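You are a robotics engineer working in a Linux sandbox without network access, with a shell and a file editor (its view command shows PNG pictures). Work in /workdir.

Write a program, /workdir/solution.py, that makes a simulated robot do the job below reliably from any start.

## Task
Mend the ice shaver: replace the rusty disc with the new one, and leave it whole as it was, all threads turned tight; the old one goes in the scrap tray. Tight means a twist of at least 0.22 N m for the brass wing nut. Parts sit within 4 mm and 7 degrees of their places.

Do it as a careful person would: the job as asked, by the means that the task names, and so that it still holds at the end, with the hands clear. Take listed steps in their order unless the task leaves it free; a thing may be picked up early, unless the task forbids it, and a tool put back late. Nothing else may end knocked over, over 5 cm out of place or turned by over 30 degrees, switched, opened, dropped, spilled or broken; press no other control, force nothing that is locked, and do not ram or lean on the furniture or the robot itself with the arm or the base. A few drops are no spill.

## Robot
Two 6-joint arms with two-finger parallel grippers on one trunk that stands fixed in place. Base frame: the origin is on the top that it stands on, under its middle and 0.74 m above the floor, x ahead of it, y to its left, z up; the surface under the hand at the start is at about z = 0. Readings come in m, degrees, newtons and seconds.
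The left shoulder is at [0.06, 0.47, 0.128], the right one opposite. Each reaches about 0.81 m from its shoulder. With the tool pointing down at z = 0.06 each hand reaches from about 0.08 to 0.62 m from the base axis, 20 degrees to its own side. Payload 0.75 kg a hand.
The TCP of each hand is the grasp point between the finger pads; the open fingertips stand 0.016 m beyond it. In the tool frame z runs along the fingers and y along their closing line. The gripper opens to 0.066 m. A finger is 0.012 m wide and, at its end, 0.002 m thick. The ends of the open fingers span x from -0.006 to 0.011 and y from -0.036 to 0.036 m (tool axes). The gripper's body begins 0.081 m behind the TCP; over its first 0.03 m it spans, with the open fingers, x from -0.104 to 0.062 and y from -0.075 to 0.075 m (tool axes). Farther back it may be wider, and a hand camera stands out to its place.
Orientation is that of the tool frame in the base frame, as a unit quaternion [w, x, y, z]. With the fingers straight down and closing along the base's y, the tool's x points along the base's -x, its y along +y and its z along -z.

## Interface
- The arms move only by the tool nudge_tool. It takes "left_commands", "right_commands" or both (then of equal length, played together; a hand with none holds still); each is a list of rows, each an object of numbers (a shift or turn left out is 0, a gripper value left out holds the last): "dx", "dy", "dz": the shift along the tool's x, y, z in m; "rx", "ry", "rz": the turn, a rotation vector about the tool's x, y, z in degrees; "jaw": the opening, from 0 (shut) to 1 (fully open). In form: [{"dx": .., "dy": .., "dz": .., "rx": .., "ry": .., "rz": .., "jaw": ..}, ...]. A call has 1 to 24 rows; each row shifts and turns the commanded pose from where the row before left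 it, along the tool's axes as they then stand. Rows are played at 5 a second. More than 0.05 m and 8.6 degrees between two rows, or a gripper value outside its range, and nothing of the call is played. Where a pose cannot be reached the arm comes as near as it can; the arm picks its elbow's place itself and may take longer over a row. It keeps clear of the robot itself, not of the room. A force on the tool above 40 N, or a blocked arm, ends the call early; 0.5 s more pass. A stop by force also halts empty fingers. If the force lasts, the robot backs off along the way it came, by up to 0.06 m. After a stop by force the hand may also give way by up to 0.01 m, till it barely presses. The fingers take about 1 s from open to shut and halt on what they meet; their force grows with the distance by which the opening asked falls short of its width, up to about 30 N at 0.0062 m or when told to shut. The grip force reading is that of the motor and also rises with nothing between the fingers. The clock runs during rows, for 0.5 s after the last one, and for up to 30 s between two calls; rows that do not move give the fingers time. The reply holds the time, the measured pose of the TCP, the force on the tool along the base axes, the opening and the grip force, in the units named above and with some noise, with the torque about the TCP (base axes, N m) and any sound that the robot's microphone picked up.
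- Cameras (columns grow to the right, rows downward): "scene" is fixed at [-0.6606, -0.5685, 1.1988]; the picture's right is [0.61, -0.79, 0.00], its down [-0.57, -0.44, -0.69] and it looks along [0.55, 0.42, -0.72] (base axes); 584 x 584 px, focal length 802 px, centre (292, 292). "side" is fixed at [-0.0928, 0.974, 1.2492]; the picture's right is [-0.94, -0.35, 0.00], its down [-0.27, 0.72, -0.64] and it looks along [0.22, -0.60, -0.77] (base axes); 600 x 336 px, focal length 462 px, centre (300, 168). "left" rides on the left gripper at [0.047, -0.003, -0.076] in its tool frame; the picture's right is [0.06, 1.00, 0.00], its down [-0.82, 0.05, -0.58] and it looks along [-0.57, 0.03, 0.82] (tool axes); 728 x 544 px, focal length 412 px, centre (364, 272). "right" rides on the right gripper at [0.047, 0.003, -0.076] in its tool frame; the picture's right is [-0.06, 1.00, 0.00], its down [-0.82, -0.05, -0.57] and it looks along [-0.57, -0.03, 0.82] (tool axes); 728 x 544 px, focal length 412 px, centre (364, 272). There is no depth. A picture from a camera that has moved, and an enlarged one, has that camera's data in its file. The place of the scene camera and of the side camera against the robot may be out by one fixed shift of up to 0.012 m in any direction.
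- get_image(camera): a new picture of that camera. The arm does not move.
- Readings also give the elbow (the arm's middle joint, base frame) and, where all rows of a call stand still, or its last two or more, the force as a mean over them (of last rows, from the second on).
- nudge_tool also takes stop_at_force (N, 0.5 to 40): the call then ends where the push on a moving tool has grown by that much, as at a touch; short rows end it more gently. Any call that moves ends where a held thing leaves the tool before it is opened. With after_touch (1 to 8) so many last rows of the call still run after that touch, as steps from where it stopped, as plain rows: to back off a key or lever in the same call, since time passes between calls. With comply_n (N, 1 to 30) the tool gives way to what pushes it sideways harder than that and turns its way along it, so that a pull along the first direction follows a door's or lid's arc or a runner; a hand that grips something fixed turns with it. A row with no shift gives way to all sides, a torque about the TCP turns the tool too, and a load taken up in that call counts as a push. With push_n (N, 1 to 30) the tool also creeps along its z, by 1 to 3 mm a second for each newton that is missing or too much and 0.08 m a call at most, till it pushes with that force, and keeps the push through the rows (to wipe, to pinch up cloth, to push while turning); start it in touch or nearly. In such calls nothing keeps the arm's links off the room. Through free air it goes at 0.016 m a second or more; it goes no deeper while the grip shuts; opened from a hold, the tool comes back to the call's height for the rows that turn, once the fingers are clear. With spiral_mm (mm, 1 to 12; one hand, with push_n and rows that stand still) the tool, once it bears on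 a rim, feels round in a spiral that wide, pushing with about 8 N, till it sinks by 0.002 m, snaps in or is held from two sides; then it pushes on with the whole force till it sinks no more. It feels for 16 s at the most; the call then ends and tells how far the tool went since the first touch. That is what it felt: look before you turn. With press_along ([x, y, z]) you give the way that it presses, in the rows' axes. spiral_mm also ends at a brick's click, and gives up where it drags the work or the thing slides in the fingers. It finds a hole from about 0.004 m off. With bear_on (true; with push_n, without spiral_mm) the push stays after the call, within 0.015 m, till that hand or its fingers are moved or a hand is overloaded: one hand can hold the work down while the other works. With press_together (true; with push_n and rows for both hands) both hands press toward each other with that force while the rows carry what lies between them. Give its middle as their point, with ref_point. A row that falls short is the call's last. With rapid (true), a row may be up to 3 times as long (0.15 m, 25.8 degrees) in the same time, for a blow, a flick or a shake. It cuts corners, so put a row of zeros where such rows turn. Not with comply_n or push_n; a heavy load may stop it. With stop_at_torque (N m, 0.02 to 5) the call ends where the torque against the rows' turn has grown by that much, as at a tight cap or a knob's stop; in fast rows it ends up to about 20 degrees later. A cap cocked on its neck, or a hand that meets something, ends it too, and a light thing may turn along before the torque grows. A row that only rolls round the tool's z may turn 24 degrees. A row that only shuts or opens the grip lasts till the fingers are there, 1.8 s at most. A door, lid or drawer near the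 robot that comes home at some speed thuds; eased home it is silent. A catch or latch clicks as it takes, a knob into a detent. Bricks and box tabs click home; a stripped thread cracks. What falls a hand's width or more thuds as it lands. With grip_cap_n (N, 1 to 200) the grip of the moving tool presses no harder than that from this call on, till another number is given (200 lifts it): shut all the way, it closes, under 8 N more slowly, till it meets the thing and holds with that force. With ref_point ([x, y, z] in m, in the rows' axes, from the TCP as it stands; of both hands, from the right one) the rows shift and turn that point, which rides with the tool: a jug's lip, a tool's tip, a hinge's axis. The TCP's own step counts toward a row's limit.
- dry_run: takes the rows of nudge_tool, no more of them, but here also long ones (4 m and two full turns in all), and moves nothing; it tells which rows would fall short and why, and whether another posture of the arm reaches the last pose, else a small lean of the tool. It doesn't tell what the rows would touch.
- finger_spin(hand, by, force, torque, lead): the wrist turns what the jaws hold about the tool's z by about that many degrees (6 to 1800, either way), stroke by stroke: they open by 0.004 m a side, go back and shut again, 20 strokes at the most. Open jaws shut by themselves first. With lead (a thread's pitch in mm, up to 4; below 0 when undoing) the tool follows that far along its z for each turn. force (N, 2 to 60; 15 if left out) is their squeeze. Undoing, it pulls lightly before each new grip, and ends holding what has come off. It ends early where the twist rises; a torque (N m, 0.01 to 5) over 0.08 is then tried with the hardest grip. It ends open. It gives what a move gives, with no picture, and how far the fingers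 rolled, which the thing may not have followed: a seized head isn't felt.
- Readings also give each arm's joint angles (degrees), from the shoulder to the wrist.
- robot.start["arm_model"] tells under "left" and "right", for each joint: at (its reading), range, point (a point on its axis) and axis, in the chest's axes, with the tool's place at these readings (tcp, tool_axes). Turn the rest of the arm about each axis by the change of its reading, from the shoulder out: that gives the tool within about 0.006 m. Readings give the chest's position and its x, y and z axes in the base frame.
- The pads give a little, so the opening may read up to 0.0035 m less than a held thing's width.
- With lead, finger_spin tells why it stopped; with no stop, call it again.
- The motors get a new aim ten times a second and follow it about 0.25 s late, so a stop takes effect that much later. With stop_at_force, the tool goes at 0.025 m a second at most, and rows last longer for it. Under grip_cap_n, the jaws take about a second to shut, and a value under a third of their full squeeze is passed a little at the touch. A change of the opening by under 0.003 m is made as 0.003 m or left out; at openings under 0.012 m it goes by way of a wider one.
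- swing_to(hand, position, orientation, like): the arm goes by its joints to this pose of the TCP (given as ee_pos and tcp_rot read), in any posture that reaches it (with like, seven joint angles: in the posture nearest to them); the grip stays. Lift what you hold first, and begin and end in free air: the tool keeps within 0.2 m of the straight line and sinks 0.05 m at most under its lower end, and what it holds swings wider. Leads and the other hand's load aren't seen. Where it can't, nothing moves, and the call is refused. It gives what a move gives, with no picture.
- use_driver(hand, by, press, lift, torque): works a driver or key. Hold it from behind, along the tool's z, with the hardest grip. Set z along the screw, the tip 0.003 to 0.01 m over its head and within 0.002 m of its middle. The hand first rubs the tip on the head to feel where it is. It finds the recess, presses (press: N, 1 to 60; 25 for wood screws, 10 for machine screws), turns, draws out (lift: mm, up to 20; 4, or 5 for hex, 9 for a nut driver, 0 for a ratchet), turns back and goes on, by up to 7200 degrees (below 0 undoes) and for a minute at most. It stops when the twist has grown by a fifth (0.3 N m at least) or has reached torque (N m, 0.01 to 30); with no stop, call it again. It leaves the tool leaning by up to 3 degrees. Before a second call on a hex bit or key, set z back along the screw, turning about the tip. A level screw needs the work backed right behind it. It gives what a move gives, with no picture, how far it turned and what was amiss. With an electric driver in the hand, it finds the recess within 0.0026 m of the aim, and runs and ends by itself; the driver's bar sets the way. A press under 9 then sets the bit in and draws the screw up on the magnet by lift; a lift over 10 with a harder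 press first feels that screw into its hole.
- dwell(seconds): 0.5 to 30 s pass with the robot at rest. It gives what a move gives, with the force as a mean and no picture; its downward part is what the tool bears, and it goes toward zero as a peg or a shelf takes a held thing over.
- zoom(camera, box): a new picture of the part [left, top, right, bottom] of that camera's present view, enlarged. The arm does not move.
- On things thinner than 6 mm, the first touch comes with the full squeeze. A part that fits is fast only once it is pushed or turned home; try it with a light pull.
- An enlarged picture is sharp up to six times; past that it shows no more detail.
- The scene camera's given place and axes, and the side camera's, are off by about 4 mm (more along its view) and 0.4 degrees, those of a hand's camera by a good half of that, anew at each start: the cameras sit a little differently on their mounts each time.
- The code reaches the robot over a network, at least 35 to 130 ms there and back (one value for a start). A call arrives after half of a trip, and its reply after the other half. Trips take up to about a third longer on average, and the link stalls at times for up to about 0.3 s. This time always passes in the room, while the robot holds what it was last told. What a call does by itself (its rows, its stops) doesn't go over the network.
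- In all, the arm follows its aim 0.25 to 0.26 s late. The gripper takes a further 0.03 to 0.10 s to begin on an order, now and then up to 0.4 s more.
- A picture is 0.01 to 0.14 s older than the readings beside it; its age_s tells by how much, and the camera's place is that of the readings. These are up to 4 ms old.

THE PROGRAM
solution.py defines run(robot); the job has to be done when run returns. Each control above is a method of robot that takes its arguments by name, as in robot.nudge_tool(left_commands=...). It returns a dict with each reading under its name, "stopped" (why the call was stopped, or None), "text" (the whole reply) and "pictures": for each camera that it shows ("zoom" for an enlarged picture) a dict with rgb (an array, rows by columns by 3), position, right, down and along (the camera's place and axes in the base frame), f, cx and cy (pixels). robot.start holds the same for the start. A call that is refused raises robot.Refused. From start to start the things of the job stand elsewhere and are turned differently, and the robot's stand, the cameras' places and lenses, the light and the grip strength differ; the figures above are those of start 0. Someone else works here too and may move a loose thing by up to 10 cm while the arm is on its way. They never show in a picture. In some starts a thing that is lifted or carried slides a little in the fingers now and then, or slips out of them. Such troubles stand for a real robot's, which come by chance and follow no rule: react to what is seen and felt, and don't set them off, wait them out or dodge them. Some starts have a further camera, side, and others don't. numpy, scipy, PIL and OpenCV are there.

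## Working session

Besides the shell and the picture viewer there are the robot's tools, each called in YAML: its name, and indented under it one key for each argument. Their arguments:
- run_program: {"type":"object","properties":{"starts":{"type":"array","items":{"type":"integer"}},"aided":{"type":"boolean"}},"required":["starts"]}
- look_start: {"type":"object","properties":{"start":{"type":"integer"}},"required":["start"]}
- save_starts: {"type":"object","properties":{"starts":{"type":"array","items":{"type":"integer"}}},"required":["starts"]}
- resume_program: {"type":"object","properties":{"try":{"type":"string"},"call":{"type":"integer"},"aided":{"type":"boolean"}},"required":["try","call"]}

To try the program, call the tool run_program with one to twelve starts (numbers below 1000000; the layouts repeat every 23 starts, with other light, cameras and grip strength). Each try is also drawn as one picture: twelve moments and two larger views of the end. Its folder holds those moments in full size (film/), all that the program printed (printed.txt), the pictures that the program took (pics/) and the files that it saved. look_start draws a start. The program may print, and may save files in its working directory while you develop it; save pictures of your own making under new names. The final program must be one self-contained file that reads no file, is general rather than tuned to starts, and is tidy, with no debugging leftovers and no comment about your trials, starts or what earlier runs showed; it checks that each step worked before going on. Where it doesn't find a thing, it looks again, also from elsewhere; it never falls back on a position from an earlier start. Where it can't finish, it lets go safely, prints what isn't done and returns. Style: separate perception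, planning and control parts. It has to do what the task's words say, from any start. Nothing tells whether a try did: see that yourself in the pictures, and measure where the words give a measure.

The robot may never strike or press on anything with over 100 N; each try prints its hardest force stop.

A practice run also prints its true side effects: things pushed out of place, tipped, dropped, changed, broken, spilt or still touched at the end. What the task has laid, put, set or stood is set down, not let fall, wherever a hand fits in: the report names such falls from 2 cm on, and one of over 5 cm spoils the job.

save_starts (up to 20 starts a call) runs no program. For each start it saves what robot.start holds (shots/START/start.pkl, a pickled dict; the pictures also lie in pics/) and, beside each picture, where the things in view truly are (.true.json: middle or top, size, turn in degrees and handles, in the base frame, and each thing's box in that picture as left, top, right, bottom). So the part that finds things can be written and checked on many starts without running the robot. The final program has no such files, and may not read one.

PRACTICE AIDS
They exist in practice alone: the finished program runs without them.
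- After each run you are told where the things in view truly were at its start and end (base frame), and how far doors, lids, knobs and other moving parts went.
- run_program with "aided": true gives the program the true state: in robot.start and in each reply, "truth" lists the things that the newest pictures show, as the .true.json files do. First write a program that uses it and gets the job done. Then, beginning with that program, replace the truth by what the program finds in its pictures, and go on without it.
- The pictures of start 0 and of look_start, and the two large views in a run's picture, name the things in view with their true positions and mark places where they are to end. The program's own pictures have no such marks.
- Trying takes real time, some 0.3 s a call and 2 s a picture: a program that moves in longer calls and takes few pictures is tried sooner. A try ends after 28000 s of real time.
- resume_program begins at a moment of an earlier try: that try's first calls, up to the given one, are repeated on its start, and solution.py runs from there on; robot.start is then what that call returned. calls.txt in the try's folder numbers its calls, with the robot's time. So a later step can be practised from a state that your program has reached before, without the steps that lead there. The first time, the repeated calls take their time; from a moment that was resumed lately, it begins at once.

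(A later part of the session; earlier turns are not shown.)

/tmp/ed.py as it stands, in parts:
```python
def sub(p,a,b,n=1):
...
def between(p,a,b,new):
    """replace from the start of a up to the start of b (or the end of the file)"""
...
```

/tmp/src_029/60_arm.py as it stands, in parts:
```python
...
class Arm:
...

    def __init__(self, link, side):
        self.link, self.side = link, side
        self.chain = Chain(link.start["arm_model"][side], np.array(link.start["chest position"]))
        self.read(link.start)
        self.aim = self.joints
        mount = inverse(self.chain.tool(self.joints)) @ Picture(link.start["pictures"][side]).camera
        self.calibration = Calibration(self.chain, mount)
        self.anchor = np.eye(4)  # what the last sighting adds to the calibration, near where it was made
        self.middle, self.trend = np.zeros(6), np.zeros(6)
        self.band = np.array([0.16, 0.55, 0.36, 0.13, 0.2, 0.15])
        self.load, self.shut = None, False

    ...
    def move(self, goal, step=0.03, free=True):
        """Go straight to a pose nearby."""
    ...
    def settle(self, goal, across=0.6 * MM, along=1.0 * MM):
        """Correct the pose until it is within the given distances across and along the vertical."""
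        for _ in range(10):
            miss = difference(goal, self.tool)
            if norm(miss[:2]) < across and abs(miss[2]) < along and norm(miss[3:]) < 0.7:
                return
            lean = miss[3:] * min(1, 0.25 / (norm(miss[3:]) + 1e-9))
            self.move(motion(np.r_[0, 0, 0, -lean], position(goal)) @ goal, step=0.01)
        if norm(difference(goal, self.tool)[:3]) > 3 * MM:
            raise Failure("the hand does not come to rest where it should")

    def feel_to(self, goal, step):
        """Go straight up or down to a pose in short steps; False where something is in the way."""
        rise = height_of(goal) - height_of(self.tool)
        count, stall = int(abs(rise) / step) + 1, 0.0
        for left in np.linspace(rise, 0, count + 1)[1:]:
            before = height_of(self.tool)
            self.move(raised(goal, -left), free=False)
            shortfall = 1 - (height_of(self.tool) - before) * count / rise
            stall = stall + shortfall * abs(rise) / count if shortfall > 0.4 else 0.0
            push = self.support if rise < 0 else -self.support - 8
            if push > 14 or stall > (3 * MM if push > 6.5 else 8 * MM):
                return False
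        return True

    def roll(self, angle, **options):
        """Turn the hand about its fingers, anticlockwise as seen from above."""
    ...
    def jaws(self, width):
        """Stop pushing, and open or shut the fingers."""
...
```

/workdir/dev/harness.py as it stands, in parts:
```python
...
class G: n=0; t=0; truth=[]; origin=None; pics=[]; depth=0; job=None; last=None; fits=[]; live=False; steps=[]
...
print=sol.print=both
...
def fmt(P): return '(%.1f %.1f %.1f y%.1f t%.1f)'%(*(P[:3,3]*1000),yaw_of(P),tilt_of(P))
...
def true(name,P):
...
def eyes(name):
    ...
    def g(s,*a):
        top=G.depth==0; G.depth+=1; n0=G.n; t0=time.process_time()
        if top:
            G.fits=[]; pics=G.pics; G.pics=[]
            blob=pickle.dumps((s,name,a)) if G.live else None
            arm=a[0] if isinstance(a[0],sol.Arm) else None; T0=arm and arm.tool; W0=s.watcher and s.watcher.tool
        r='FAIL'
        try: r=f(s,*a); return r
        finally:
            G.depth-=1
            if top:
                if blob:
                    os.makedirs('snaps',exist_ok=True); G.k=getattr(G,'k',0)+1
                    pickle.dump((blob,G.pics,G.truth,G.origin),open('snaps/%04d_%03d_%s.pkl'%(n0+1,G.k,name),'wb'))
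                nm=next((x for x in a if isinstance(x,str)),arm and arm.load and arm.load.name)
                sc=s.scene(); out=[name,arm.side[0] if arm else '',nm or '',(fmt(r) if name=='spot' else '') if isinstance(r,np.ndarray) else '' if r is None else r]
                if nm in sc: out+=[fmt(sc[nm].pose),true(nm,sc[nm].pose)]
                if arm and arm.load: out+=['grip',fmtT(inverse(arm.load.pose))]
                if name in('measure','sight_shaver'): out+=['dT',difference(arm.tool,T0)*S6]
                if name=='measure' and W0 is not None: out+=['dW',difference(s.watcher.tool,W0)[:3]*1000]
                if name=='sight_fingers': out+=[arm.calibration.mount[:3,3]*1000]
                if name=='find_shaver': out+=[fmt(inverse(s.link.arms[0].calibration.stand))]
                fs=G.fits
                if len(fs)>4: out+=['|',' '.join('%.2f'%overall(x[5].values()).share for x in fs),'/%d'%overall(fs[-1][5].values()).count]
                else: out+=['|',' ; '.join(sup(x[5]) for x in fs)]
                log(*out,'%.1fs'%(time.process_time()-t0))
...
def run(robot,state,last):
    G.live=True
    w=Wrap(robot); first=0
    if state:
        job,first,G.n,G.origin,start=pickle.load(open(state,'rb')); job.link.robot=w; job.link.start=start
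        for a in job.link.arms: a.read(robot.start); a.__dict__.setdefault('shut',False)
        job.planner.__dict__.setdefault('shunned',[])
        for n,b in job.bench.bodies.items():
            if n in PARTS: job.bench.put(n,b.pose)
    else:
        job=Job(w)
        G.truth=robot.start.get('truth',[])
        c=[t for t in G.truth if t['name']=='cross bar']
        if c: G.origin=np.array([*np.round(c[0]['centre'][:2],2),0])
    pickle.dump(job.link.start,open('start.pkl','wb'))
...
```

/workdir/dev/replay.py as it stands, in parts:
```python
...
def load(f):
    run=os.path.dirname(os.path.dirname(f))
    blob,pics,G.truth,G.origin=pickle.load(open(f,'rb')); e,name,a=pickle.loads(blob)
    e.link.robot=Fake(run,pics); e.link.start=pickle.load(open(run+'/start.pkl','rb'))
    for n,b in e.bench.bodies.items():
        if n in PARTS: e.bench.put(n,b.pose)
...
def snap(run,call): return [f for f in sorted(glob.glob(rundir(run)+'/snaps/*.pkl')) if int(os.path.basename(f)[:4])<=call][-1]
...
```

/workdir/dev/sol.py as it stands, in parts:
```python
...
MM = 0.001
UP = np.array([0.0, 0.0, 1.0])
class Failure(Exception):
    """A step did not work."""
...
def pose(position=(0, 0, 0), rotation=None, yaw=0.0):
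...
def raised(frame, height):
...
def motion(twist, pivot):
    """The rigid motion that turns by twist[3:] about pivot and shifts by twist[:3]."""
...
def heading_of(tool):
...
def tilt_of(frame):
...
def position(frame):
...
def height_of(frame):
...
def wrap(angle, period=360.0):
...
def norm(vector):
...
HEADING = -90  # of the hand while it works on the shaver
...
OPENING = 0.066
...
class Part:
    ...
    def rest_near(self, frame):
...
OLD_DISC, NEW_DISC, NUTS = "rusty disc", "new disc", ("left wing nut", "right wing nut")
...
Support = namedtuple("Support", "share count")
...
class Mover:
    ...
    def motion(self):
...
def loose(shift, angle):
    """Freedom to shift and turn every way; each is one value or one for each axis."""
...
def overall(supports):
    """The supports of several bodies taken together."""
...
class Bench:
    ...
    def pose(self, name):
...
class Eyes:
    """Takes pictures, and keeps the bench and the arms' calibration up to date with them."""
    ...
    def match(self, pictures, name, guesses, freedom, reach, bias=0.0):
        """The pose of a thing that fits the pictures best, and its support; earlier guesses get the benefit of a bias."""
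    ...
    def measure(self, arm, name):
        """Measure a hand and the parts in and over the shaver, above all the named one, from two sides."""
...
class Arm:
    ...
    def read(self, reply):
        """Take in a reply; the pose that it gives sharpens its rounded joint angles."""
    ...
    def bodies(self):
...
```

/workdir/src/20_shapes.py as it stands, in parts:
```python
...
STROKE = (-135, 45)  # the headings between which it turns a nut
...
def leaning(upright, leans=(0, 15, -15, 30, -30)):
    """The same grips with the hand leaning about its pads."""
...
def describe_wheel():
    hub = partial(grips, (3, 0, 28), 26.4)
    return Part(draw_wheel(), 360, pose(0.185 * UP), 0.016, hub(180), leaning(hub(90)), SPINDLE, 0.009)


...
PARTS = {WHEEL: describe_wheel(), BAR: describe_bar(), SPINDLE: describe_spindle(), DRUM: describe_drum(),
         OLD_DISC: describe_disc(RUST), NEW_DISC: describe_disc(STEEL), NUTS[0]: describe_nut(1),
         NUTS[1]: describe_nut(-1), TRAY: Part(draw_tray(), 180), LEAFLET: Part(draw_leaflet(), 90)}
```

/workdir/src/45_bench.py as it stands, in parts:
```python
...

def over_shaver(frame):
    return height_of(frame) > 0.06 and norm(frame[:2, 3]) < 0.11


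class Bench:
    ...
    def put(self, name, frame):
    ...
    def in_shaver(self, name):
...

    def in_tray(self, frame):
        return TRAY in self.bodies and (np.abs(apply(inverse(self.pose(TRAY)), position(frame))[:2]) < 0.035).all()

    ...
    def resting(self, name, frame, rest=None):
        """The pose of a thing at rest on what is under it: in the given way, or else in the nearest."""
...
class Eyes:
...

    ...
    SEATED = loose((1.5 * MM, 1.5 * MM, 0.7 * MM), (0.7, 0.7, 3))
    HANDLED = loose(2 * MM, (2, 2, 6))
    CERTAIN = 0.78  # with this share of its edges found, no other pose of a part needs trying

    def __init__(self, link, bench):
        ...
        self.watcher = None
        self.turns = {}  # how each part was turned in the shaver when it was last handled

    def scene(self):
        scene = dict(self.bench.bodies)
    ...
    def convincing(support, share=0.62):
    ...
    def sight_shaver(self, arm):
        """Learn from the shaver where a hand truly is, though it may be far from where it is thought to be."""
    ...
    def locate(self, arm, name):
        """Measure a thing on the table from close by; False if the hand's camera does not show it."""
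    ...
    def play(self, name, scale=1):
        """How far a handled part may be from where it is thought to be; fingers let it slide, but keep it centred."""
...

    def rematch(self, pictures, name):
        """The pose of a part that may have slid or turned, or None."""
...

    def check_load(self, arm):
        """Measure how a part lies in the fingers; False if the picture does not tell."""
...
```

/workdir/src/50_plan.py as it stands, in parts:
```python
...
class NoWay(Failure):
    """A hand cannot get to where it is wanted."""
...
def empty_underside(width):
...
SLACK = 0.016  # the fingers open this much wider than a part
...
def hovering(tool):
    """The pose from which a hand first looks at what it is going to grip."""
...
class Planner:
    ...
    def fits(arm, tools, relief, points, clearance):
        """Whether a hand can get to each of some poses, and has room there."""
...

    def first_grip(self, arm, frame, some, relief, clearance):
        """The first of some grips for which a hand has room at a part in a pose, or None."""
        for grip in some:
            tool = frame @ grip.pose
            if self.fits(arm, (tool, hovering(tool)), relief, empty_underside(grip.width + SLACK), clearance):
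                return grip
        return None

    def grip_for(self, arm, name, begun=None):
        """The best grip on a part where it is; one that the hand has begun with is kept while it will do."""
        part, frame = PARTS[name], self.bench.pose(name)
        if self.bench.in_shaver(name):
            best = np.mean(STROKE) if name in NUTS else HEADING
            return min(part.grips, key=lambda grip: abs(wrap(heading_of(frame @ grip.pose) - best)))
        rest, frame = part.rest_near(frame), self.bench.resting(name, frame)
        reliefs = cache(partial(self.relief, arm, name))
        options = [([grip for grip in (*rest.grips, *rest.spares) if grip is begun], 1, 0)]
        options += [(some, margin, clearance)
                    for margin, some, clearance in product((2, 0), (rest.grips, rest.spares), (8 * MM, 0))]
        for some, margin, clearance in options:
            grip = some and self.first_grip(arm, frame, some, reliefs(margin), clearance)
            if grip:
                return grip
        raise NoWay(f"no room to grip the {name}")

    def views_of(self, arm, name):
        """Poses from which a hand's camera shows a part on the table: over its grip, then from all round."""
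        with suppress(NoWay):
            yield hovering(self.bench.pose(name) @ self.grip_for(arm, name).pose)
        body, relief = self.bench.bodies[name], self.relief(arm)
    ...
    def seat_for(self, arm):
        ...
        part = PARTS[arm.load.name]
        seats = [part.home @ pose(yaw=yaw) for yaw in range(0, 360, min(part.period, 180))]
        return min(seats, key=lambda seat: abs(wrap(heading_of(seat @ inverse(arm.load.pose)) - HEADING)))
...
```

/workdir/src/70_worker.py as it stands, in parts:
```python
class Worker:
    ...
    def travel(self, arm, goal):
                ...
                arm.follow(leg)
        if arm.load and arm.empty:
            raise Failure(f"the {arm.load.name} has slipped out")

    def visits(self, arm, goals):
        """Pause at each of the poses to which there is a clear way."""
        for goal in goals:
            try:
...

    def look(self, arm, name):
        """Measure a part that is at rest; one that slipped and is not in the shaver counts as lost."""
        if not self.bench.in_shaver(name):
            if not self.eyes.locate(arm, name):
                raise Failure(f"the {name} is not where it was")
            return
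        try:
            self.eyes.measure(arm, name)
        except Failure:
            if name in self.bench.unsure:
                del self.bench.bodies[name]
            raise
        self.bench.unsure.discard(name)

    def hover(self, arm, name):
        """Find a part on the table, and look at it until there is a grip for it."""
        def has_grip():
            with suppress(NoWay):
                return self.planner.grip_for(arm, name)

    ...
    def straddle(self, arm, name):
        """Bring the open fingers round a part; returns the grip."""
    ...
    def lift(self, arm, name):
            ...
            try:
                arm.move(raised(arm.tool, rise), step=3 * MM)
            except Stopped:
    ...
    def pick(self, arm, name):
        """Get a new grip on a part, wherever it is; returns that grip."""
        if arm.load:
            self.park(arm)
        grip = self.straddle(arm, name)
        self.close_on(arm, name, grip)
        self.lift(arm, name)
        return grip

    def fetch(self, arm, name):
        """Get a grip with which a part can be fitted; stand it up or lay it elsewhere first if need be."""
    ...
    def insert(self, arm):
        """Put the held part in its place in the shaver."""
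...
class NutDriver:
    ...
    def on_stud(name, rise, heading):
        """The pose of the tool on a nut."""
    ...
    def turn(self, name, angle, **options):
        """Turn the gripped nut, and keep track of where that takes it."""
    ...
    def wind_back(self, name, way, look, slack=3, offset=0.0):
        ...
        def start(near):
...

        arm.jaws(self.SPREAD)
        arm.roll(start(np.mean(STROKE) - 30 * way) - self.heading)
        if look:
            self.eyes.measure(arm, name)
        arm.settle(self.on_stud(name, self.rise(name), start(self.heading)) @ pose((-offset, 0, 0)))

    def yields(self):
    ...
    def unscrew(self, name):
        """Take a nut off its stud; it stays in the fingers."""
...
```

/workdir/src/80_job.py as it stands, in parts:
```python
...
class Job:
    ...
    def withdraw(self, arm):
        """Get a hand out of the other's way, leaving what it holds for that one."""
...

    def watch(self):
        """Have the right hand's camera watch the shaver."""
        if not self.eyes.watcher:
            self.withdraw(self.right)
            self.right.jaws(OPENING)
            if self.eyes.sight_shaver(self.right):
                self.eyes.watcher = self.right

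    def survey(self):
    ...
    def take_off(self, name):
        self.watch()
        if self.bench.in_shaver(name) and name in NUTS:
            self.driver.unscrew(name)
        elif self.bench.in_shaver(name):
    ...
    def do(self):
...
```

View /tmp/a.png

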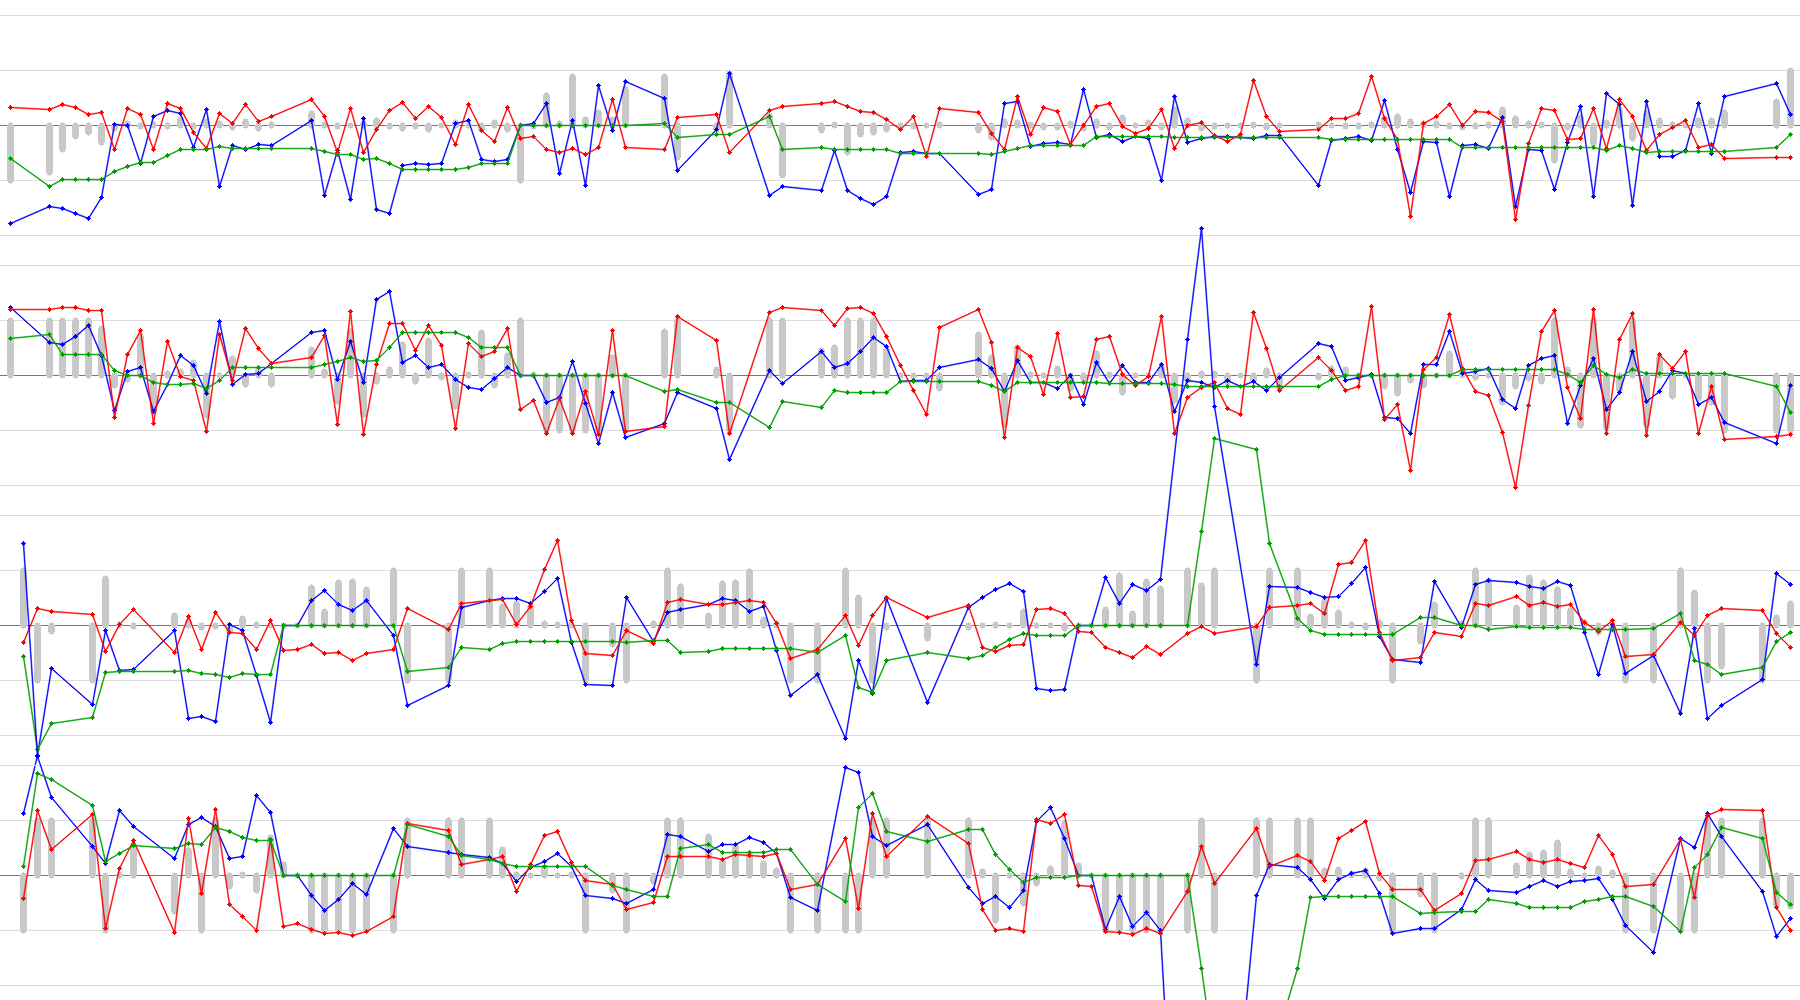

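```bash
cd /workdir; python3 - <<'E'
import glob,re
for f in sorted(glob.glob('runs/0*/log.txt')):
    L=open(f).read().split('\n'); step=''
    for i,l in enumerate(L):
        if l.startswith('=='): step=l[3:32]
        if 'STOPPED' in l and 'left the tool' in l or 'has slipped out' in l:
            n=re.search(r'\[ *(\d+)',l); 
            pos=''
            for k in L[i:i+4]:
                m=re.search(r'feel_to \w+ (\(.*?\))',k)
                if m: pos=m[1]; break
            res=''
            for k in L[i+1:i+60]:
                m=re.search(r'(locate|measure) . ([a-z ]+?) +(True|\().*?(true\(.*?\))',k)
                if m: res=m[2]+' '+m[4]; break
            print(f[5:18].split('/')[0],step,n and n[1],pos,'->',res,'|',[x for x in L if x.startswith(('DONE','NOT DONE'))][:1])
E
python3 - <<'E'
import glob,re,collections
c=collections.defaultdict(list)
for f in sorted(glob.glob('/workdir/runs/034*/log.txt')):
    for l in open(f):
        m=re.search(r'measure . ([a-z ]+?) +(FAIL )?\(.*\| ((?:[\d.]+ )+)/',l)
        if m: c[m[1]].append(float(m[3].split()[-1]))
for k,v in c.items(): print(k,len(v),sorted(v)[:14])
E
grep -h 'feel_to True' runs/034*/log.txt | sed -E 's/.*Fz \[([^]]*)\].*/\1/' | tr ' ' '\n' | grep . | sort -n | tail -12 | tr '\n' ' '
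```

```text
023_start10 11 fit the new disc (call 481 503 (125.1 264.8 125.6 h-33.0 t1.1) -> new disc true(116 269 0 y58 t0) | ['DONE (call 1146, 1175 s real, cpu 85)']
023_start11 14 fit the cross bar (call 71 743  -> cross bar true(124 311 0 y2 t0) | ['DONE (call 1203, 1183 s real, cpu 89)']
023_start12 4 take off the right wing nut 190 (-42.2 -56.9 240.2 h14.1 t0.7) ->  | ['NOT DONE']
027_start12 4 take off the right wing nut 221 (-55.9 -58.7 226.5 h14.5 t1.0) -> right wing nut true(-67 -40 -6 y-34 t118) | ['NOT DONE']
027_start17 4 take off the right wing nut 206 (-0.5 -77.5 254.7 h44.6 t0.3) -> right wing nut true(0 -78 169 y114 t0) | ['DONE (call 1166, 1869 s real, cpu 87)']
027_start6 17 fit the hand wheel (call 1 1091 (-119.6 150.2 114.9 h-90.9 t0.5) -> hand wheel true(-122 159 0 y-1 t0) | ['DONE (call 1168, 1794 s real, cpu 87)']
028_start107 4 take off the right wing nut 199  ->  | []
028_start110 3 take off the hand wheel (ca 98  ->  | []
028_start112 7 take off the press spindle  382  ->  | []
028_start113 7 take off the press spindle  357  ->  | []
034_start202 13 fit the press spindle (cal 631  -> press spindle true(146 444 0 y-31 t0) | ['DONE (call 1208, 1522 s real, cpu 72)']
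034_start209 17 fit the hand wheel (call 1 1075 (136.7 126.6 116.6 h-90.0 t0.6) -> hand wheel true(137 129 0 y-2 t0) | ['DONE (call 1146, 1454 s real, cpu 72)']
034_start212 9 take off the rusty disc (ca 440 (0.1 -3.0 190.2 h-89.8 t0.2) -> rusty disc true(0 0 82 y0 t0) | ['NOT DONE']
034_start212 9 take off the rusty disc (ca 465 (29.9 -64.6 255.9 h-98.1 t0.4) -> rusty disc true(3 -15 62 y24 t30) | ['NOT DONE']
new disc 1 [0.96]
left wing nut 8 [0.74, 0.88, 0.91, 0.92, 0.97, 0.97, 0.97, 0.97]
right wing nut 13 [0.75, 0.8, 0.84, 0.85, 0.87, 0.88, 0.89, 0.89, 0.9, 0.9, 0.9, 0.93, 0.94]
rusty disc 5 [0.53, 0.54, 0.54, 0.54, 0.63]
5.9 5.9 5.9 6.0 6.0 6.1 6.2 6.2 6.5 6.6 7.1 11.8 
```

```bash
cd /workdir; cat exp/drop.py; echo ------; cat build.py; cat /tmp/ed.py; ls runs | tail -30 | tr '\n' ' '; cat src/10_geom.py | sed -n 1,110p
```

```text
# practice experiment: let go of parts during take-off, and note where they come to rest
import re
start=int(re.search(r'start(\d+)',os.getcwd()).group(1)); rng=np.random.default_rng(start)
class D: target=None; origin=None; dist=0; done=False
_lift=sol.Worker.lift
def lift(s,arm,name):
    D.origin=position(arm.tool); return _lift(s,arm,name)
sol.Worker.lift=lift
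_s=sol.Arm.send
def send(s,rows,aims,**k):
    if s.side=='left' and s.load and s.load.name==D.target and not D.done and D.origin is not None and len(aims)==len(rows):
        far=[norm(position(s.links(a)[0])-D.origin)>D.dist for a in aims]
        if any(far):
            i=far.index(True); rows=[dict(r) for r in rows[:i+2]]; rows[max(i-1,0)]['jaw']=min(1,(s.width+0.008)/OPENING); D.done=True
            _s(s,rows,aims[:i+2]); log('DROPPED',D.target,'%.0f'%(D.dist*1000),fmt(s.carried)); s.jaws(0)
            raise Stopped('dropped')
    return _s(s,rows,aims,**k)
sol.Arm.send=send
steps=job.steps(); order=[WHEEL,NUTS[1],NUTS[0],BAR,SPINDLE,DRUM,OLD_DISC]
firsts=globals().get('FIRSTS',[0,0,1,3,4,5]); first=firsts[start%len(firsts)]
for i,(title,step) in enumerate(steps[:10]):
    pickle.dump((job,i,G.n,G.origin,job.link.start),open('state_%d.pkl'%i,'wb'))
    print('== %d %s (call %d)'%(i,title,G.n))
    D.target=order[i-3] if i-3>=first else None; D.done=False; D.origin=None
    D.dist=rng.uniform(.035,.12)
    try: step(); continue
    except Failure as e:
        if not D.done: print('failed',e); break
    name=D.target; D.target=None; at=job.left.carried
    job.link.robot.dwell(seconds=1.5); job.back_off(); job.worker.travel(job.left,VIEWS['left'][0]); ts=[]
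    for cam in ('left','right','scene'):
        job.link.picture(cam); ts+=[t for t in G.truth if t['name']==TN.get(name,name)]
    ts.sort(key=lambda t:norm((np.array(t['centre'])-G.origin-position(at))[:2])+(1 if name in NUTS and abs(t['centre'][2]-.174)<.002 else 0))
    pickle.dump((job,i,G.n,G.origin,job.link.start),open('dropped_%d.pkl'%i,'wb'))
    if not ts: print('DROP',name,fmt(at),'unseen'); break
    t=ts[0]; c=(np.array(t['centre'])-G.origin)*1000
    print('DROP %s d%.0f from %s -> %s tilt %d yaw %d (call %d)'%(name,D.dist*1000,fmt(at),c,t['tilt'],wrap(t['yaw']+90),G.n))
    if c[2]>62 and norm(c[:2])<120:
        if t['tilt']>5 or not job.attempt(step): break
    else:
        job.bench.bodies.pop(name,None); job.bench.unsure.discard(name)
        if t['tilt']<5: job.bench.put(name,pose(c/1000*[1,1,0],yaw=t['yaw']+90))
        else: job.bench.bodies['junk%d'%i]=Body([lathe(25 if name in NUTS else 70,0,2*c[2],DARK,trust=0)],pose(c/1000*[1,1,0]))
------
"""build.py final | dev [state.pkl [last step]]"""
import sys,glob
code=''.join(open(f).read() for f in sorted(glob.glob('/workdir/src/*.py')))
compile(code,'sol','exec')
open('/workdir/dev/sol.py','w').write(code)
if sys.argv[1]=='final': open('/workdir/solution.py','w').write(code)
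else:
    state=sys.argv[2] if len(sys.argv)>2 and sys.argv[2]!='-' else None
    last=(int(sys.argv[3]) if sys.argv[3].isdigit() else sys.argv[3]) if len(sys.argv)>3 else 99
    open('/workdir/solution.py','w').write(f"import sys\nsys.path.insert(0,'/workdir/dev')\nimport harness\ndef run(robot):\n    harness.run(robot,{state!r},{last!r})\n")
print(len(code.splitlines()),'lines')
def sub(p,a,b,n=1):
    p='/workdir/src/'+p; s=open(p).read(); assert s.count(a)>=1,(p,a); assert n!=1 or s.count(a)==1,(p,a,s.count(a)); open(p,'w').write(s.replace(a,b))
def between(p,a,b,new):
    """replace from the start of a up to the start of b (or the end of the file)"""
    p='/workdir/src/'+p; s=open(p).read(); assert s.count(a)==1,(p,a,s.count(a)); i=s.index(a); j=s.index(b,i+1) if b else len(s)
    open(p,'w').write(s[:i]+new+s[j:])
028_start102 028_start103 028_start104 028_start105 028_start106 028_start107 028_start108 028_start109 028_start110 028_start111 028_start112 028_start113 029_start200 029_start201 030_start14 031_start4 032_start104 033_start108 034_start202 034_start203 034_start204 034_start205 034_start206 034_start207 034_start208 034_start209 034_start210 034_start211 034_start212 034_start213 

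# =============================================================================
# Geometry
# =============================================================================

def turn(vector):
    """Rotation matrix of a rotation vector."""
    return cv2.Rodrigues(np.radians(np.asarray(vector, float)))[0]


def turn_vector(matrix):
    return Rotation.from_matrix(matrix).as_rotvec(degrees=True)


def pose(position=(0, 0, 0), rotation=None, yaw=0.0):
    result = np.eye(4)
    result[:3, :3] = turn(yaw * UP) if rotation is None else rotation
    result[:3, 3] = position
    return result


def down(yaw, lean=0.0):
    """The tool pointing down, or leaning, with its camera looking along yaw."""
    return turn(yaw * UP) @ turn([0, -lean, 0]) @ np.diag([-1.0, 1, -1])


def inverse(frame):
    return pose(-frame[:3, :3].T @ frame[:3, 3], frame[:3, :3].T)


def apply(frame, points):
    return np.asarray(points) @ frame[:3, :3].T + frame[:3, 3]


def shifted(frame, offset):
    return pose(offset) @ frame


def raised(frame, height):
    return shifted(frame, height * UP)


def motion(twist, pivot):
    """The rigid motion that turns by twist[3:] about pivot and shifts by twist[:3]."""
    rotation = turn(twist[3:])
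    return pose(pivot + twist[:3] - rotation @ pivot, rotation)


def difference(goal, frame):
    """Shift and turn, along the world's axes, that take frame to goal."""
    return np.r_[goal[:3, 3] - frame[:3, 3], turn_vector(goal[:3, :3] @ frame[:3, :3].T)]


def yaw_of(frame):
    return float(np.degrees(np.arctan2(frame[1, 0] - frame[0, 1], frame[0, 0] + frame[1, 1])))


def heading_of(tool):
    return yaw_of(tool @ np.diag([-1, 1, -1, 1]))


def tilt_of(frame):
    return float(np.degrees(np.arccos(np.clip(frame[2, 2], -1, 1))))


def position(frame):
    return frame[:3, 3]


def height_of(frame):
    return float(frame[2, 3])


def wrap(angle, period=360.0):
    return (angle + period / 2) % period - period / 2


def norm(vector):
    return float(np.linalg.norm(vector))


def unit(vectors):
    return vectors / np.maximum(np.linalg.norm(vectors, axis=-1, keepdims=True), 1e-12)


def grid(centre, reach, step):
    """Points on a level square grid, within reach of centre."""
    ticks = np.arange(-int(reach / step), int(reach / step) + 1) * step
    offsets = np.stack(np.meshgrid(ticks, ticks, 0.0), -1).reshape(-1, 3)
    return centre + offsets[np.linalg.norm(offsets, axis=1) <= reach * 1.01]


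def sample_segments(starts, ends, spacing):
    """Points and directions at about even spacing along straight segments."""
    spans = ends - starts
    counts = np.maximum(1, np.round(np.linalg.norm(spans, axis=1) / spacing)).astype(int)
    index = np.repeat(np.arange(len(counts)), counts)
    rank = np.arange(counts.sum()) - np.repeat(np.cumsum(counts) - counts, counts)
    share = (rank + 0.5) / counts[index]
    return starts[index] + share[:, None] * spans[index], unit(spans)[index]


class Hull:
    """A convex solid, given by its corners."""

    def __init__(self, corners, material, trust=1.0):
        self.corners = np.asarray(corners, float)
        self.material, self.trust = material, trust
        hull = ConvexHull(self.corners)
```

```bash
cd /workdir; cp -r src /tmp/src_034; python3 - <<'E'
import sys; sys.path.insert(0,'/tmp')
from ed import *
sub('60_arm.py','''            self.move(motion(np.r_[0, 0, 0, -lean], position(goal)) @ goal, step=0.01)
''','''            self.move(motion(np.r_[0, 0, 0, -lean], position(goal)) @ goal, step=0.01)
            if self.support > self.TOUCH and miss[2] < 0:
                raise Failure("the hand has come down on something")
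''')
sub('60_arm.py','''    def __init__(self, link, side):
        self.link, self.side''','''    TOUCH = 14  # N; more than the joints' friction accounts for

    def __init__(self, link, side):
        self.link, self.side''')
sub('60_arm.py','if push > 14 or','if push > self.TOUCH or')
sub('70_worker.py','''        arm.jaws(self.SPREAD)
        arm.roll(start(np.mean(STROKE) - 30 * way) - self.heading)
''','''        arm.jaws(self.SPREAD)
        lowest = height_of(self.on_stud(name, -0.5 * MM, 0))  # at which the fingertips safely pass over the bar
        if height_of(arm.tool) < lowest:
            arm.move(raised(arm.tool, lowest + 2 * MM - height_of(arm.tool)))
        arm.roll(start(np.mean(STROKE) - 30 * way) - self.heading, stop_at_torque=0.3)
''')
sub('20_shapes.py','hub(180), leaning(hub(90))','hub(360), leaning(hub(90))')
sub('50_plan.py','range(0, 360, min(part.period, 180))','range(0, 360, part.period)')
E
python3 build.py dev >/dev/null; grep -n "period" src/*.py | grep -v "^src/30" | cut -c1-170
cat > dev/rum.py <<'E'
import sys; sys.path.insert(0,'/workdir/dev')
from replay import *
def views_of(f):
    e,name,a=load(f); 
    try: e.measure(*a)
    except Failure: pass
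    pictures=G.fits[-1][0]; e2,_,a=load(f)
    return e2,pictures,a[1]
if __name__=='__main__':
    e,pics,name=views_of(snap(sys.argv[1],int(sys.argv[2])))
    part=PARTS[name]; rng=np.random.default_rng(0); R=[]; t0=time.time()
    for k in range(100):
        b=rng.uniform(0,360); tilt=rng.uniform(0,35)
        g=pose(np.r_[rng.normal(0,.008,2),rng.uniform(0,part.entry+.005)])@part.home@pose(rotation=turn(tilt*turn(b*UP)[:,0]))@pose(yaw=rng.uniform(0,part.period))
        fr,s=e.match(pics,name,[g],loose(.015,(15,15,20)),40)
        R.append((s,fr))
    print(time.time()-t0)
    for s,fr in sorted(R,key=lambda r:-r[0].share)[:12]: print('%.2f/%d'%s,fmt(fr),true(name,fr))
E
python3 dev/rum.py 034_start212 476
```

```text
src/10_geom.py:75:def wrap(angle, period=360.0):
src/10_geom.py:76:    return (angle + period / 2) % period - period / 2
src/20_shapes.py:190:    period: float  # the span of turns in which it looks different
src/45_bench.py:184:            period = 360 if index else part.period
src/45_bench.py:185:            guesses = search.candidates([Body(part.solids, pose())], period, centre, reach, rest.pose)
src/45_bench.py:191:                           for yaw in wrap(np.arange(0, period, 15), period)]
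src/50_plan.py:186:        seats = [part.home @ pose(yaw=yaw) for yaw in range(0, 360, part.period)]
src/80_job.py:144:        askew = name not in NUTS and abs(wrap(yaw_of(frame), min(part.period, 90))) > 6 and name != DRUM
476:   [ 476     0] measure l rusty disc  (-2.5 -5.7 81.1 y-1.7 t3.7) true(3 -15 62 y24 t30) err(-6.1 9.3 -10.3 y-26) dT [ 0.1  0.1 -0.2 -0.1  0.0 -0.0] dW [ 0.1 -0.2 -0.1] | 0.68 0.59 0.52 0.56 0.63 /437 0.8s
476: 12.909263134002686
476: 0.84/394 (4.5 -19.2 92.7 y82.4 t30.3) true(3 -15 62 y24 t30) err(0.6 0.1 0.2 y58)
476: 0.80/417 (4.5 -19.6 92.2 y22.1 t29.1) true(3 -15 62 y24 t30) err(0.8 -0.5 -0.3 y-2)
476: 0.72/410 (4.5 -20.0 90.9 y82.3 t27.8) true(3 -15 62 y24 t30) err(0.7 -1.1 -1.5 y58)
476: 0.72/410 (4.5 -20.0 90.9 y82.3 t27.8) true(3 -15 62 y24 t30) err(0.7 -1.1 -1.5 y58)
476: 0.63/488 (4.4 -13.4 102.0 y142.5 t21.8) true(3 -15 62 y24 t30) err(0.0 4.5 10.0 y-62)
476: 0.62/463 (4.5 -15.1 99.5 y83.0 t25.0) true(3 -15 62 y24 t30) err(-0.1 3.2 7.3 y59)
476: 0.62/439 (5.4 -21.2 80.6 y84.1 t8.1) true(3 -15 62 y24 t30) err(3.0 -7.3 -10.9 y60)
476: 0.60/477 (4.5 -23.0 83.3 y141.9 t11.5) true(3 -15 62 y24 t30) err(2.4 -6.6 -8.3 y-62)
476: 0.60/449 (5.3 -21.2 80.8 y84.0 t7.9) true(3 -15 62 y24 t30) err(2.9 -7.2 -10.7 y60)
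476: 0.59/461 (7.4 -18.1 84.0 y89.6 t15.4) true(3 -15 62 y24 t30) err(4.6 -5.4 -7.8 y66)
476: 0.58/499 (4.7 -17.7 92.8 y82.0 t12.3) true(3 -15 62 y24 t30) err(0.9 -1.0 1.2 y58)
476: 0.57/550 (4.3 -20.5 90.9 y23.2 t10.5) true(3 -15 62 y24 t30) err(2.7 -6.2 -0.6 y-1)
```

```bash
cd /workdir; grep -H '^DROP ' runs/028*/log.txt | sed -E 's|runs/028_start([0-9]+)/log.txt:DROP|\1|' | cut -c1-150; ls runs/028*/dropped_*.pkl | sed -E 's|runs/028_start||; s|/dropped_|:|; s|.pkl||' | tr '\n' ' '
```

```text
102 hand wheel d60 from (50.4 20.1 224.2 y0.2 t1.3) -> [ 42.0  -4.0 158.0] tilt 114 yaw -12 (call 108)
103 hand wheel d108 from (-95.0 68.2 160.9 y-0.1 t1.1) -> [-141.0  196.0   21.0] tilt 0 yaw -157 (call 113)
103 right wing nut d108 from (110.9 -77.7 182.5 y113.4 t0.6) -> [284.0 -91.0   7.0] tilt 118 yaw -90 (call 228)
103 left wing nut d44 from (40.1 104.6 148.5 y74.0 t0.7) -> [  23.0  171.0    8.0] tilt 90 yaw 138 (call 322)
103 cross bar d60 from (-1.0 3.3 202.8 y0.0 t0.2) -> [   0.0    0.0  163.0] tilt 0 yaw 0 (call 351)
103 press spindle d91 from (49.3 36.7 169.8 y-3.3 t0.4) -> [ -3.0  -2.0 146.0] tilt 0 yaw -5 (call 408)
103 ice drum d95 from (85.0 52.7 128.0 y2.8 t3.9) -> [ 143.0   57.0   26.0] tilt 180 yaw 69 (call 474)
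103 rusty disc d72 from (0.8 -1.2 179.1 y-0.4 t1.0) -> [  0.0   0.0  91.0] tilt 0 yaw 1 (call 506)
104 right wing nut d67 from (92.5 -82.2 181.0 y113.7 t1.2) -> [ 43.0 -83.0  20.0] tilt 0 yaw 112 (call 216)
104 left wing nut d99 from (-90.4 98.3 123.7 y30.4 t0.4) -> [-79.0  94.0  12.0] tilt 0 yaw 40 (call 310)
104 cross bar d97 from (96.5 77.8 161.1 y23.3 t0.9) -> [ 116.0   91.0   13.0] tilt 180 yaw 61 (call 340)
104 press spindle d70 from (0.4 -1.0 164.7 y2.1 t0.3) -> [   1.0   14.0  146.0] tilt 13 yaw -1 (call 369)
105 cross bar d110 from (99.9 74.8 161.4 y10.7 t0.8) -> [ 154.0   53.0   14.0] tilt 177 yaw 2 (call 391)
105 press spindle d81 from (-32.5 28.2 186.5 y0.5 t0.3) -> [ -2.0  -1.0 146.0] tilt 0 yaw 7 (call 419)
105 ice drum d87 from (-0.6 1.5 177.5 y-0.3 t0.6) -> [   1.0    0.0  112.0] tilt 0 yaw 2 (call 479)
105 rusty disc d59 from (0.8 -0.3 176.9 y-0.5 t0.2) -> [  0.0   0.0  91.0] tilt 0 yaw 1 (call 545)
108 hand wheel d65 from (74.7 25.2 200.4 y0.2 t0.9) -> [ 345.0   92.0    8.0] tilt 160 yaw -166 (call 111)
108 right wing nut d55 from (89.9 -83.1 184.5 y112.3 t1.1) -> [ -14.0 -323.0    8.0] tilt 90 yaw 175 (call 209)
108 left wing nut d41 from (-42.2 77.8 179.6 y82.8 t1.3) -> [-440.0   62.0 -728.0] tilt 0 yaw -162 (call 309)
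108 cross bar d76 from (-1.6 0.0 229.0 y-0.5 t0.1) -> [   0.0    0.0  163.0] tilt 0 yaw 0 (call 340)
108 press spindle d111 from (-31.1 27.0 187.6 y-6.2 t0.7) -> [   2.0    0.0  146.0] tilt 0 yaw -25 (call 402)
108 ice drum d73 from (16.9 6.0 175.0 y0.0 t2.2) -> [  6.0 -10.0 118.0] tilt 8 yaw -7 (call 466)
109 hand wheel d63 from (55.5 17.5 224.8 y-0.2 t1.5) -> [  38.0    1.0  159.0] tilt 107 yaw -2 (call 107)
102:3 103:3 103:4 103:5 103:6 103:7 103:8 103:9 104:4 104:5 104:6 104:7 105:6 105:7 105:8 105:9 108:3 108:4 108:5 108:6 108:7 108:8 109:3 
```

```bash
cd /workdir; cat > dev/rum.py <<'E'
import sys; sys.path.insert(0,'/workdir/dev')
from replay import *
def views_of(f):
    e,name,a=load(f); keep=sol.Eyes.rematch; seen=[]
    try: e.measure(*a)
    except Failure: pass
    pictures=G.fits[-1][0]; e2,_,a=load(f)
    return e2,pictures,a[1]
def rummage(self,pictures,name,seed,plan):
    part, random = PARTS[name], np.random.default_rng(seed)
    spread = np.array([0.01, 0.01, 0.005, 18, 18, 0])
    results = [(raised(part.home, part.entry / 2), Support(0, 0))]
    for keep, count, scale, reach in plan:
        results = results[:keep]
        for frame, _ in results * count:
            guess = motion(scale * spread * random.normal(size=6), position(frame)) @ frame @ pose(yaw=random.uniform(0, part.period))
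            results.append(self.match(pictures, name, [guess], loose(0.015, 20), reach))
        results.sort(key=lambda result: -result[1].share)
    return results[0]
if __name__=='__main__':
    e,pics,name=views_of(snap(sys.argv[1],int(sys.argv[2])))
    for plan in (((1,60,1,40),(6,5,.4,20),(3,8,.1,8)),((1,40,1,40),(5,4,.5,40),(4,5,.3,20),(2,10,.05,10))):
      for seed in range(4):
        t0=time.time(); fr,s=rummage(e,pics,name,seed,plan); print('%.2f/%d'%s,fmt(fr),true(name,fr),'%.0fs'%(time.time()-t0))
E
python3 dev/rum.py 034_start212 476 | tail -8 &  python3 dev/rum.py 034_start212 502 | tail -8; wait
```

```text
476: 0.90/422 (4.5 -19.2 92.7 y-157.6 t30.2) true(3 -15 62 y24 t30) err(0.6 0.1 0.2 y-2) 12s
476: 0.90/421 (4.5 -19.2 92.7 y22.4 t30.3) true(3 -15 62 y24 t30) err(0.6 0.1 0.2 y-2) 12s
476: 0.85/396 (4.5 -19.2 92.7 y-97.6 t30.3) true(3 -15 62 y24 t30) err(0.6 0.1 0.2 y58) 12s
476: 0.91/423 (4.5 -19.2 92.7 y-157.6 t30.2) true(3 -15 62 y24 t30) err(0.6 0.1 0.2 y-2) 12s
476: 0.89/422 (4.5 -19.2 92.7 y-157.6 t30.2) true(3 -15 62 y24 t30) err(0.6 0.1 0.2 y-2) 11s
476: 0.90/421 (4.5 -19.2 92.7 y-157.6 t30.2) true(3 -15 62 y24 t30) err(0.6 0.1 0.2 y-2) 11s
476: 0.90/422 (4.5 -19.2 92.7 y-157.6 t30.3) true(3 -15 62 y24 t30) err(0.5 0.1 0.1 y-2) 11s
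476: 0.90/421 (4.5 -19.2 92.7 y22.4 t30.2) true(3 -15 62 y24 t30) err(0.6 0.1 0.2 y-2) 11s
502: 0.92/445 (4.5 -19.1 92.7 y-157.5 t30.3) true(3 -15 62 y24 t30) err(0.6 0.1 0.2 y-2) 12s
502: 0.93/445 (4.5 -19.1 92.7 y-157.5 t30.3) true(3 -15 62 y24 t30) err(0.6 0.1 0.2 y-2) 12s
502: 0.92/444 (4.5 -19.2 92.7 y-157.5 t30.3) true(3 -15 62 y24 t30) err(0.6 0.1 0.1 y-2) 12s
502: 0.92/445 (4.5 -19.1 92.7 y-157.5 t30.3) true(3 -15 62 y24 t30) err(0.6 0.1 0.2 y-2) 12s
502: 0.92/445 (4.5 -19.1 92.7 y-157.5 t30.3) true(3 -15 62 y24 t30) err(0.6 0.1 0.2 y-2) 11s
502: 0.93/445 (4.5 -19.1 92.7 y-157.5 t30.3) true(3 -15 62 y24 t30) err(0.6 0.1 0.2 y-2) 11s
502: 0.93/445 (4.5 -19.1 92.7 y-157.5 t30.3) true(3 -15 62 y24 t30) err(0.6 0.1 0.2 y-2) 11s
502: 0.90/420 (4.5 -19.1 92.8 y-37.5 t30.3) true(3 -15 62 y24 t30) err(0.6 0.1 0.2 y-62) 11s
```

```bash
cd /workdir; python3 - <<'E'
import sys; sys.path.insert(0,'/tmp')
from ed import *
sub('45_bench.py','''def over_shaver(frame):
    return height_of(frame) > 0.06 and norm(frame[:2, 3]) < 0.11
''','''def over_shaver(frame, reach=0.11):
    return height_of(frame) > 0.06 and norm(frame[:2, 3]) < reach
''')
sub('45_bench.py','''    def in_tray(self, frame):''','''    def in_line(self, name):
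        """Whether a part stands about upright on or over its seat."""
        if not self.in_shaver(name):
            return False
        return tilt_of(self.pose(name)) < 10 and norm((self.pose(name) - PARTS[name].home)[:2, 3]) < 8 * MM

    def in_tray(self, frame):''')
sub('45_bench.py','''    HANDLED = loose(2 * MM, (2, 2, 6))
''','''    HANDLED = loose(2 * MM, (2, 2, 6))
    ASKEW = loose((0.012, 0.012, 0.008), (18, 18, 10))
''')
sub('45_bench.py','''        self.turns = {}  # how each part was turned in the shaver when it was last handled
''','''        self.turns = {}  # how each part was turned in the shaver when it was last handled
        self.random = np.random.default_rng(0)
''')
between('45_bench.py','    def rematch(self','    def check_load','''    def rummage(self, pictures, name):
        """The likeliest pose of a part that lies anyhow in the shaver, from random guesses that close in on it."""
        part = PARTS[name]
        results = [(raised(part.home, part.entry / 2), Support(0, 0))]
        for keep, count, scale, reach in ((1, 40, 1, 40), (5, 4, 0.5, 40), (4, 5, 0.3, 20), (1, 12, 0, 10)):
            results = results[:keep]
            for (frame, _), yaw in product(results, np.arange(count) * part.period / count):
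                guess = motion(scale * self.ASKEW @ self.random.normal(size=6), position(frame)) @ frame
                results.append(self.match(pictures, name, [guess @ pose(yaw=yaw)], self.ASKEW, reach))
            results.sort(key=lambda result: -result[1].share * result[1].count / (result[1].count + 10))
        return results[0]

    def rematch(self, pictures, name):
        """The pose of a part that may have slid, turned or tipped, or None."""
        guesses = [self.scene()[name].pose @ pose(yaw=yaw) for yaw in (0, -22, 22)]
        frame, _ = self.match(pictures, name, guesses, self.play(name, 3), 32)
        frame, support = self.match(pictures, name, [frame], self.play(name), 6)
        if self.bench.in_shaver(name) and not self.convincing(support, self.CERTAIN):
            other, backing = self.rummage(pictures, name)
            if self.convincing(backing, max(self.CERTAIN, support.share + 0.1)) and backing.count > support.count / 2:
                return other
        return frame if self.convincing(support) else None

''')
between('50_plan.py','    def first_grip(','    def views_of','''    def first_grip(self, arm, frame, some, relief, clearance):
        """The first of some grips at a part in a pose that shuts about level and has room for a hand, or None."""
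        tools = [frame @ grip.pose for grip in some]
        slope = min(abs(tool[2, 1]) for tool in tools) + 0.15
        for grip, tool in zip(some, tools):
            points = empty_underside(grip.width + SLACK)
            if abs(tool[2, 1]) < slope and self.fits(arm, (tool, hovering(tool)), relief, points, clearance):
                return grip
        return None

    def grip_for(self, arm, name, begun=None):
        """The best grip on a part where it is; one that the hand has begun with is kept while it will do."""
        part, frame = PARTS[name], self.bench.pose(name)
        if self.bench.in_line(name):
            best = np.mean(STROKE) if name in NUTS else HEADING
            return min(part.grips, key=lambda grip: abs(wrap(heading_of(frame @ grip.pose) - best)))
        if not self.bench.in_shaver(name):
            frame = self.bench.resting(name, frame)
        rest, reliefs = part.rest_near(frame), cache(partial(self.relief, arm, name))
        options = [([grip for grip in (*rest.grips, *rest.spares) if grip is begun], 1, 0)]
        options += [(some, margin, clearance)
                    for margin, some, clearance in product((2, 0), (rest.grips, rest.spares), (8 * MM, 0))]
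        for some, margin, clearance in options:
            grip = some and self.first_grip(arm, frame, some, reliefs(margin), clearance)
            if grip:
                return grip
        raise NoWay(f"no room to grip the {name}")

''')
between('70_worker.py','    def look(self','    def hover(','''    def look(self, arm, name):
        """Measure a part that is at rest; one that is not seen in the shaver counts as lost."""
        if self.bench.in_shaver(name):
            try:
                self.eyes.measure(arm, name)
            except Failure:
                del self.bench.bodies[name]
                raise
        elif not self.eyes.locate(arm, name):
            raise Failure(f"the {name} is not where it was")

    def look_in_shaver(self, arm, name):
        """See, from well above, whether a lost part lies in the shaver."""
        self.bench.put(name, PARTS[name].home)
        self.travel(arm, hovering(PARTS[name].home @ self.planner.grip_for(arm, name).pose))
        with suppress(Failure):
            self.look(arm, name)

''')
sub('70_worker.py','''                arm.move(raised(arm.tool, rise), step=3 * MM)''','''                arm.move(raised(arm.tool, max(rise, 0.012)), step=3 * MM)''')
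sub('70_worker.py','''        if arm.load and arm.empty:
            name, frame = arm.load.name, arm.carried
            arm.load = None
            self.bench.put(name, PARTS[name].home if over_shaver(frame) else self.bench.resting(name, frame))
            self.bench.unsure.add(name)
''','''        if arm.load:
            name, frame = arm.load.name, arm.carried
            self.bench.unsure.add(name)
            if arm.empty:
                arm.load = None
                if not over_shaver(frame, 0.16):
                    self.bench.put(name, self.bench.resting(name, frame))
''')
sub('80_job.py','''    def watch(self):
        """Have the right hand's camera watch the shaver."""
        if not self.eyes.watcher:
            self.withdraw(self.right)
            self.right.jaws(OPENING)
            if self.eyes.sight_shaver(self.right):
                self.eyes.watcher = self.right
''','''    def get_ready(self, name):
        """Have the right hand's camera watch the shaver, and look there first for a part that is lost."""
        if not self.eyes.watcher:
            self.withdraw(self.right)
            self.right.jaws(OPENING)
            if self.eyes.sight_shaver(self.right):
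                self.eyes.watcher = self.right
        if name not in self.eyes.scene():
            self.worker.look_in_shaver(self.left, name)
''')
sub('80_job.py','self.watch()','self.get_ready(name)',3)
sub('80_job.py','''        if self.bench.in_shaver(name) and name in NUTS:
            self.driver.unscrew(name)''','''        if name in NUTS and self.bench.in_line(name):
            self.driver.unscrew(name)''')
sub('80_job.py','''        if self.bench.in_shaver(name):
            self.worker.straddle(self.left, name)''','''        if self.bench.in_line(name):
            self.worker.straddle(self.left, name)''')
E
sed -i "s/        job.planner.__dict__.setdefault('shunned',\[\])/        job.planner.__dict__.setdefault('shunned',[]); job.eyes.__dict__.setdefault('random',np.random.default_rng(0))/" dev/harness.py
sed -i "s/    e.link.robot=Fake(run,pics);/    e.__dict__.setdefault('random',np.random.default_rng(0)); e.link.robot=Fake(run,pics);/" dev/replay.py
python3 - <<'E'
import re
p='/workdir/dev/harness.py'; s=open(p).read()
s=s.replace("if len(fs)>4: out+=","if len(fs)>30: out+=['|',' '.join('%.2f'%overall(x[5].values()).share for x in fs[:5]),'RUMMAGE best %.2f/%d'%max(overall(x[5].values()) for x in fs[5:])]\n                elif len(fs)>4: out+=")
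open(p,'w').write(s)
E
python3 build.py dev /workdir/runs/034_start212/state_9.pkl 10; python3 dev/replay.py 034_start212 476 502 | cut -c1-260
```

```text
2407 lines
476:   [ 476     0] measure l rusty disc  (4.5 -19.2 92.7 y-157.6 t30.3) true(3 -15 62 y24 t30) err(0.6 0.1 0.2 y-2) dT [ 0.1  0.1 -0.2 -0.1  0.0 -0.0] dW [ 0.1 -0.2 -0.1] | 0.68 0.59 0.52 0.56 0.63 RUMMAGE best 0.90/419 11.6s
502:   [ 502     0] measure l rusty disc  (4.5 -19.1 92.7 y-157.6 t30.3) true(3 -15 62 y24 t30) err(0.6 0.1 0.2 y-2) dT [-0.1  0.2  0.2 -0.1  0.0 -0.0] dW [-0.1 -0.1  0.1] | 0.72 0.43 0.47 0.53 0.53 RUMMAGE best 0.92/444 11.0s
```

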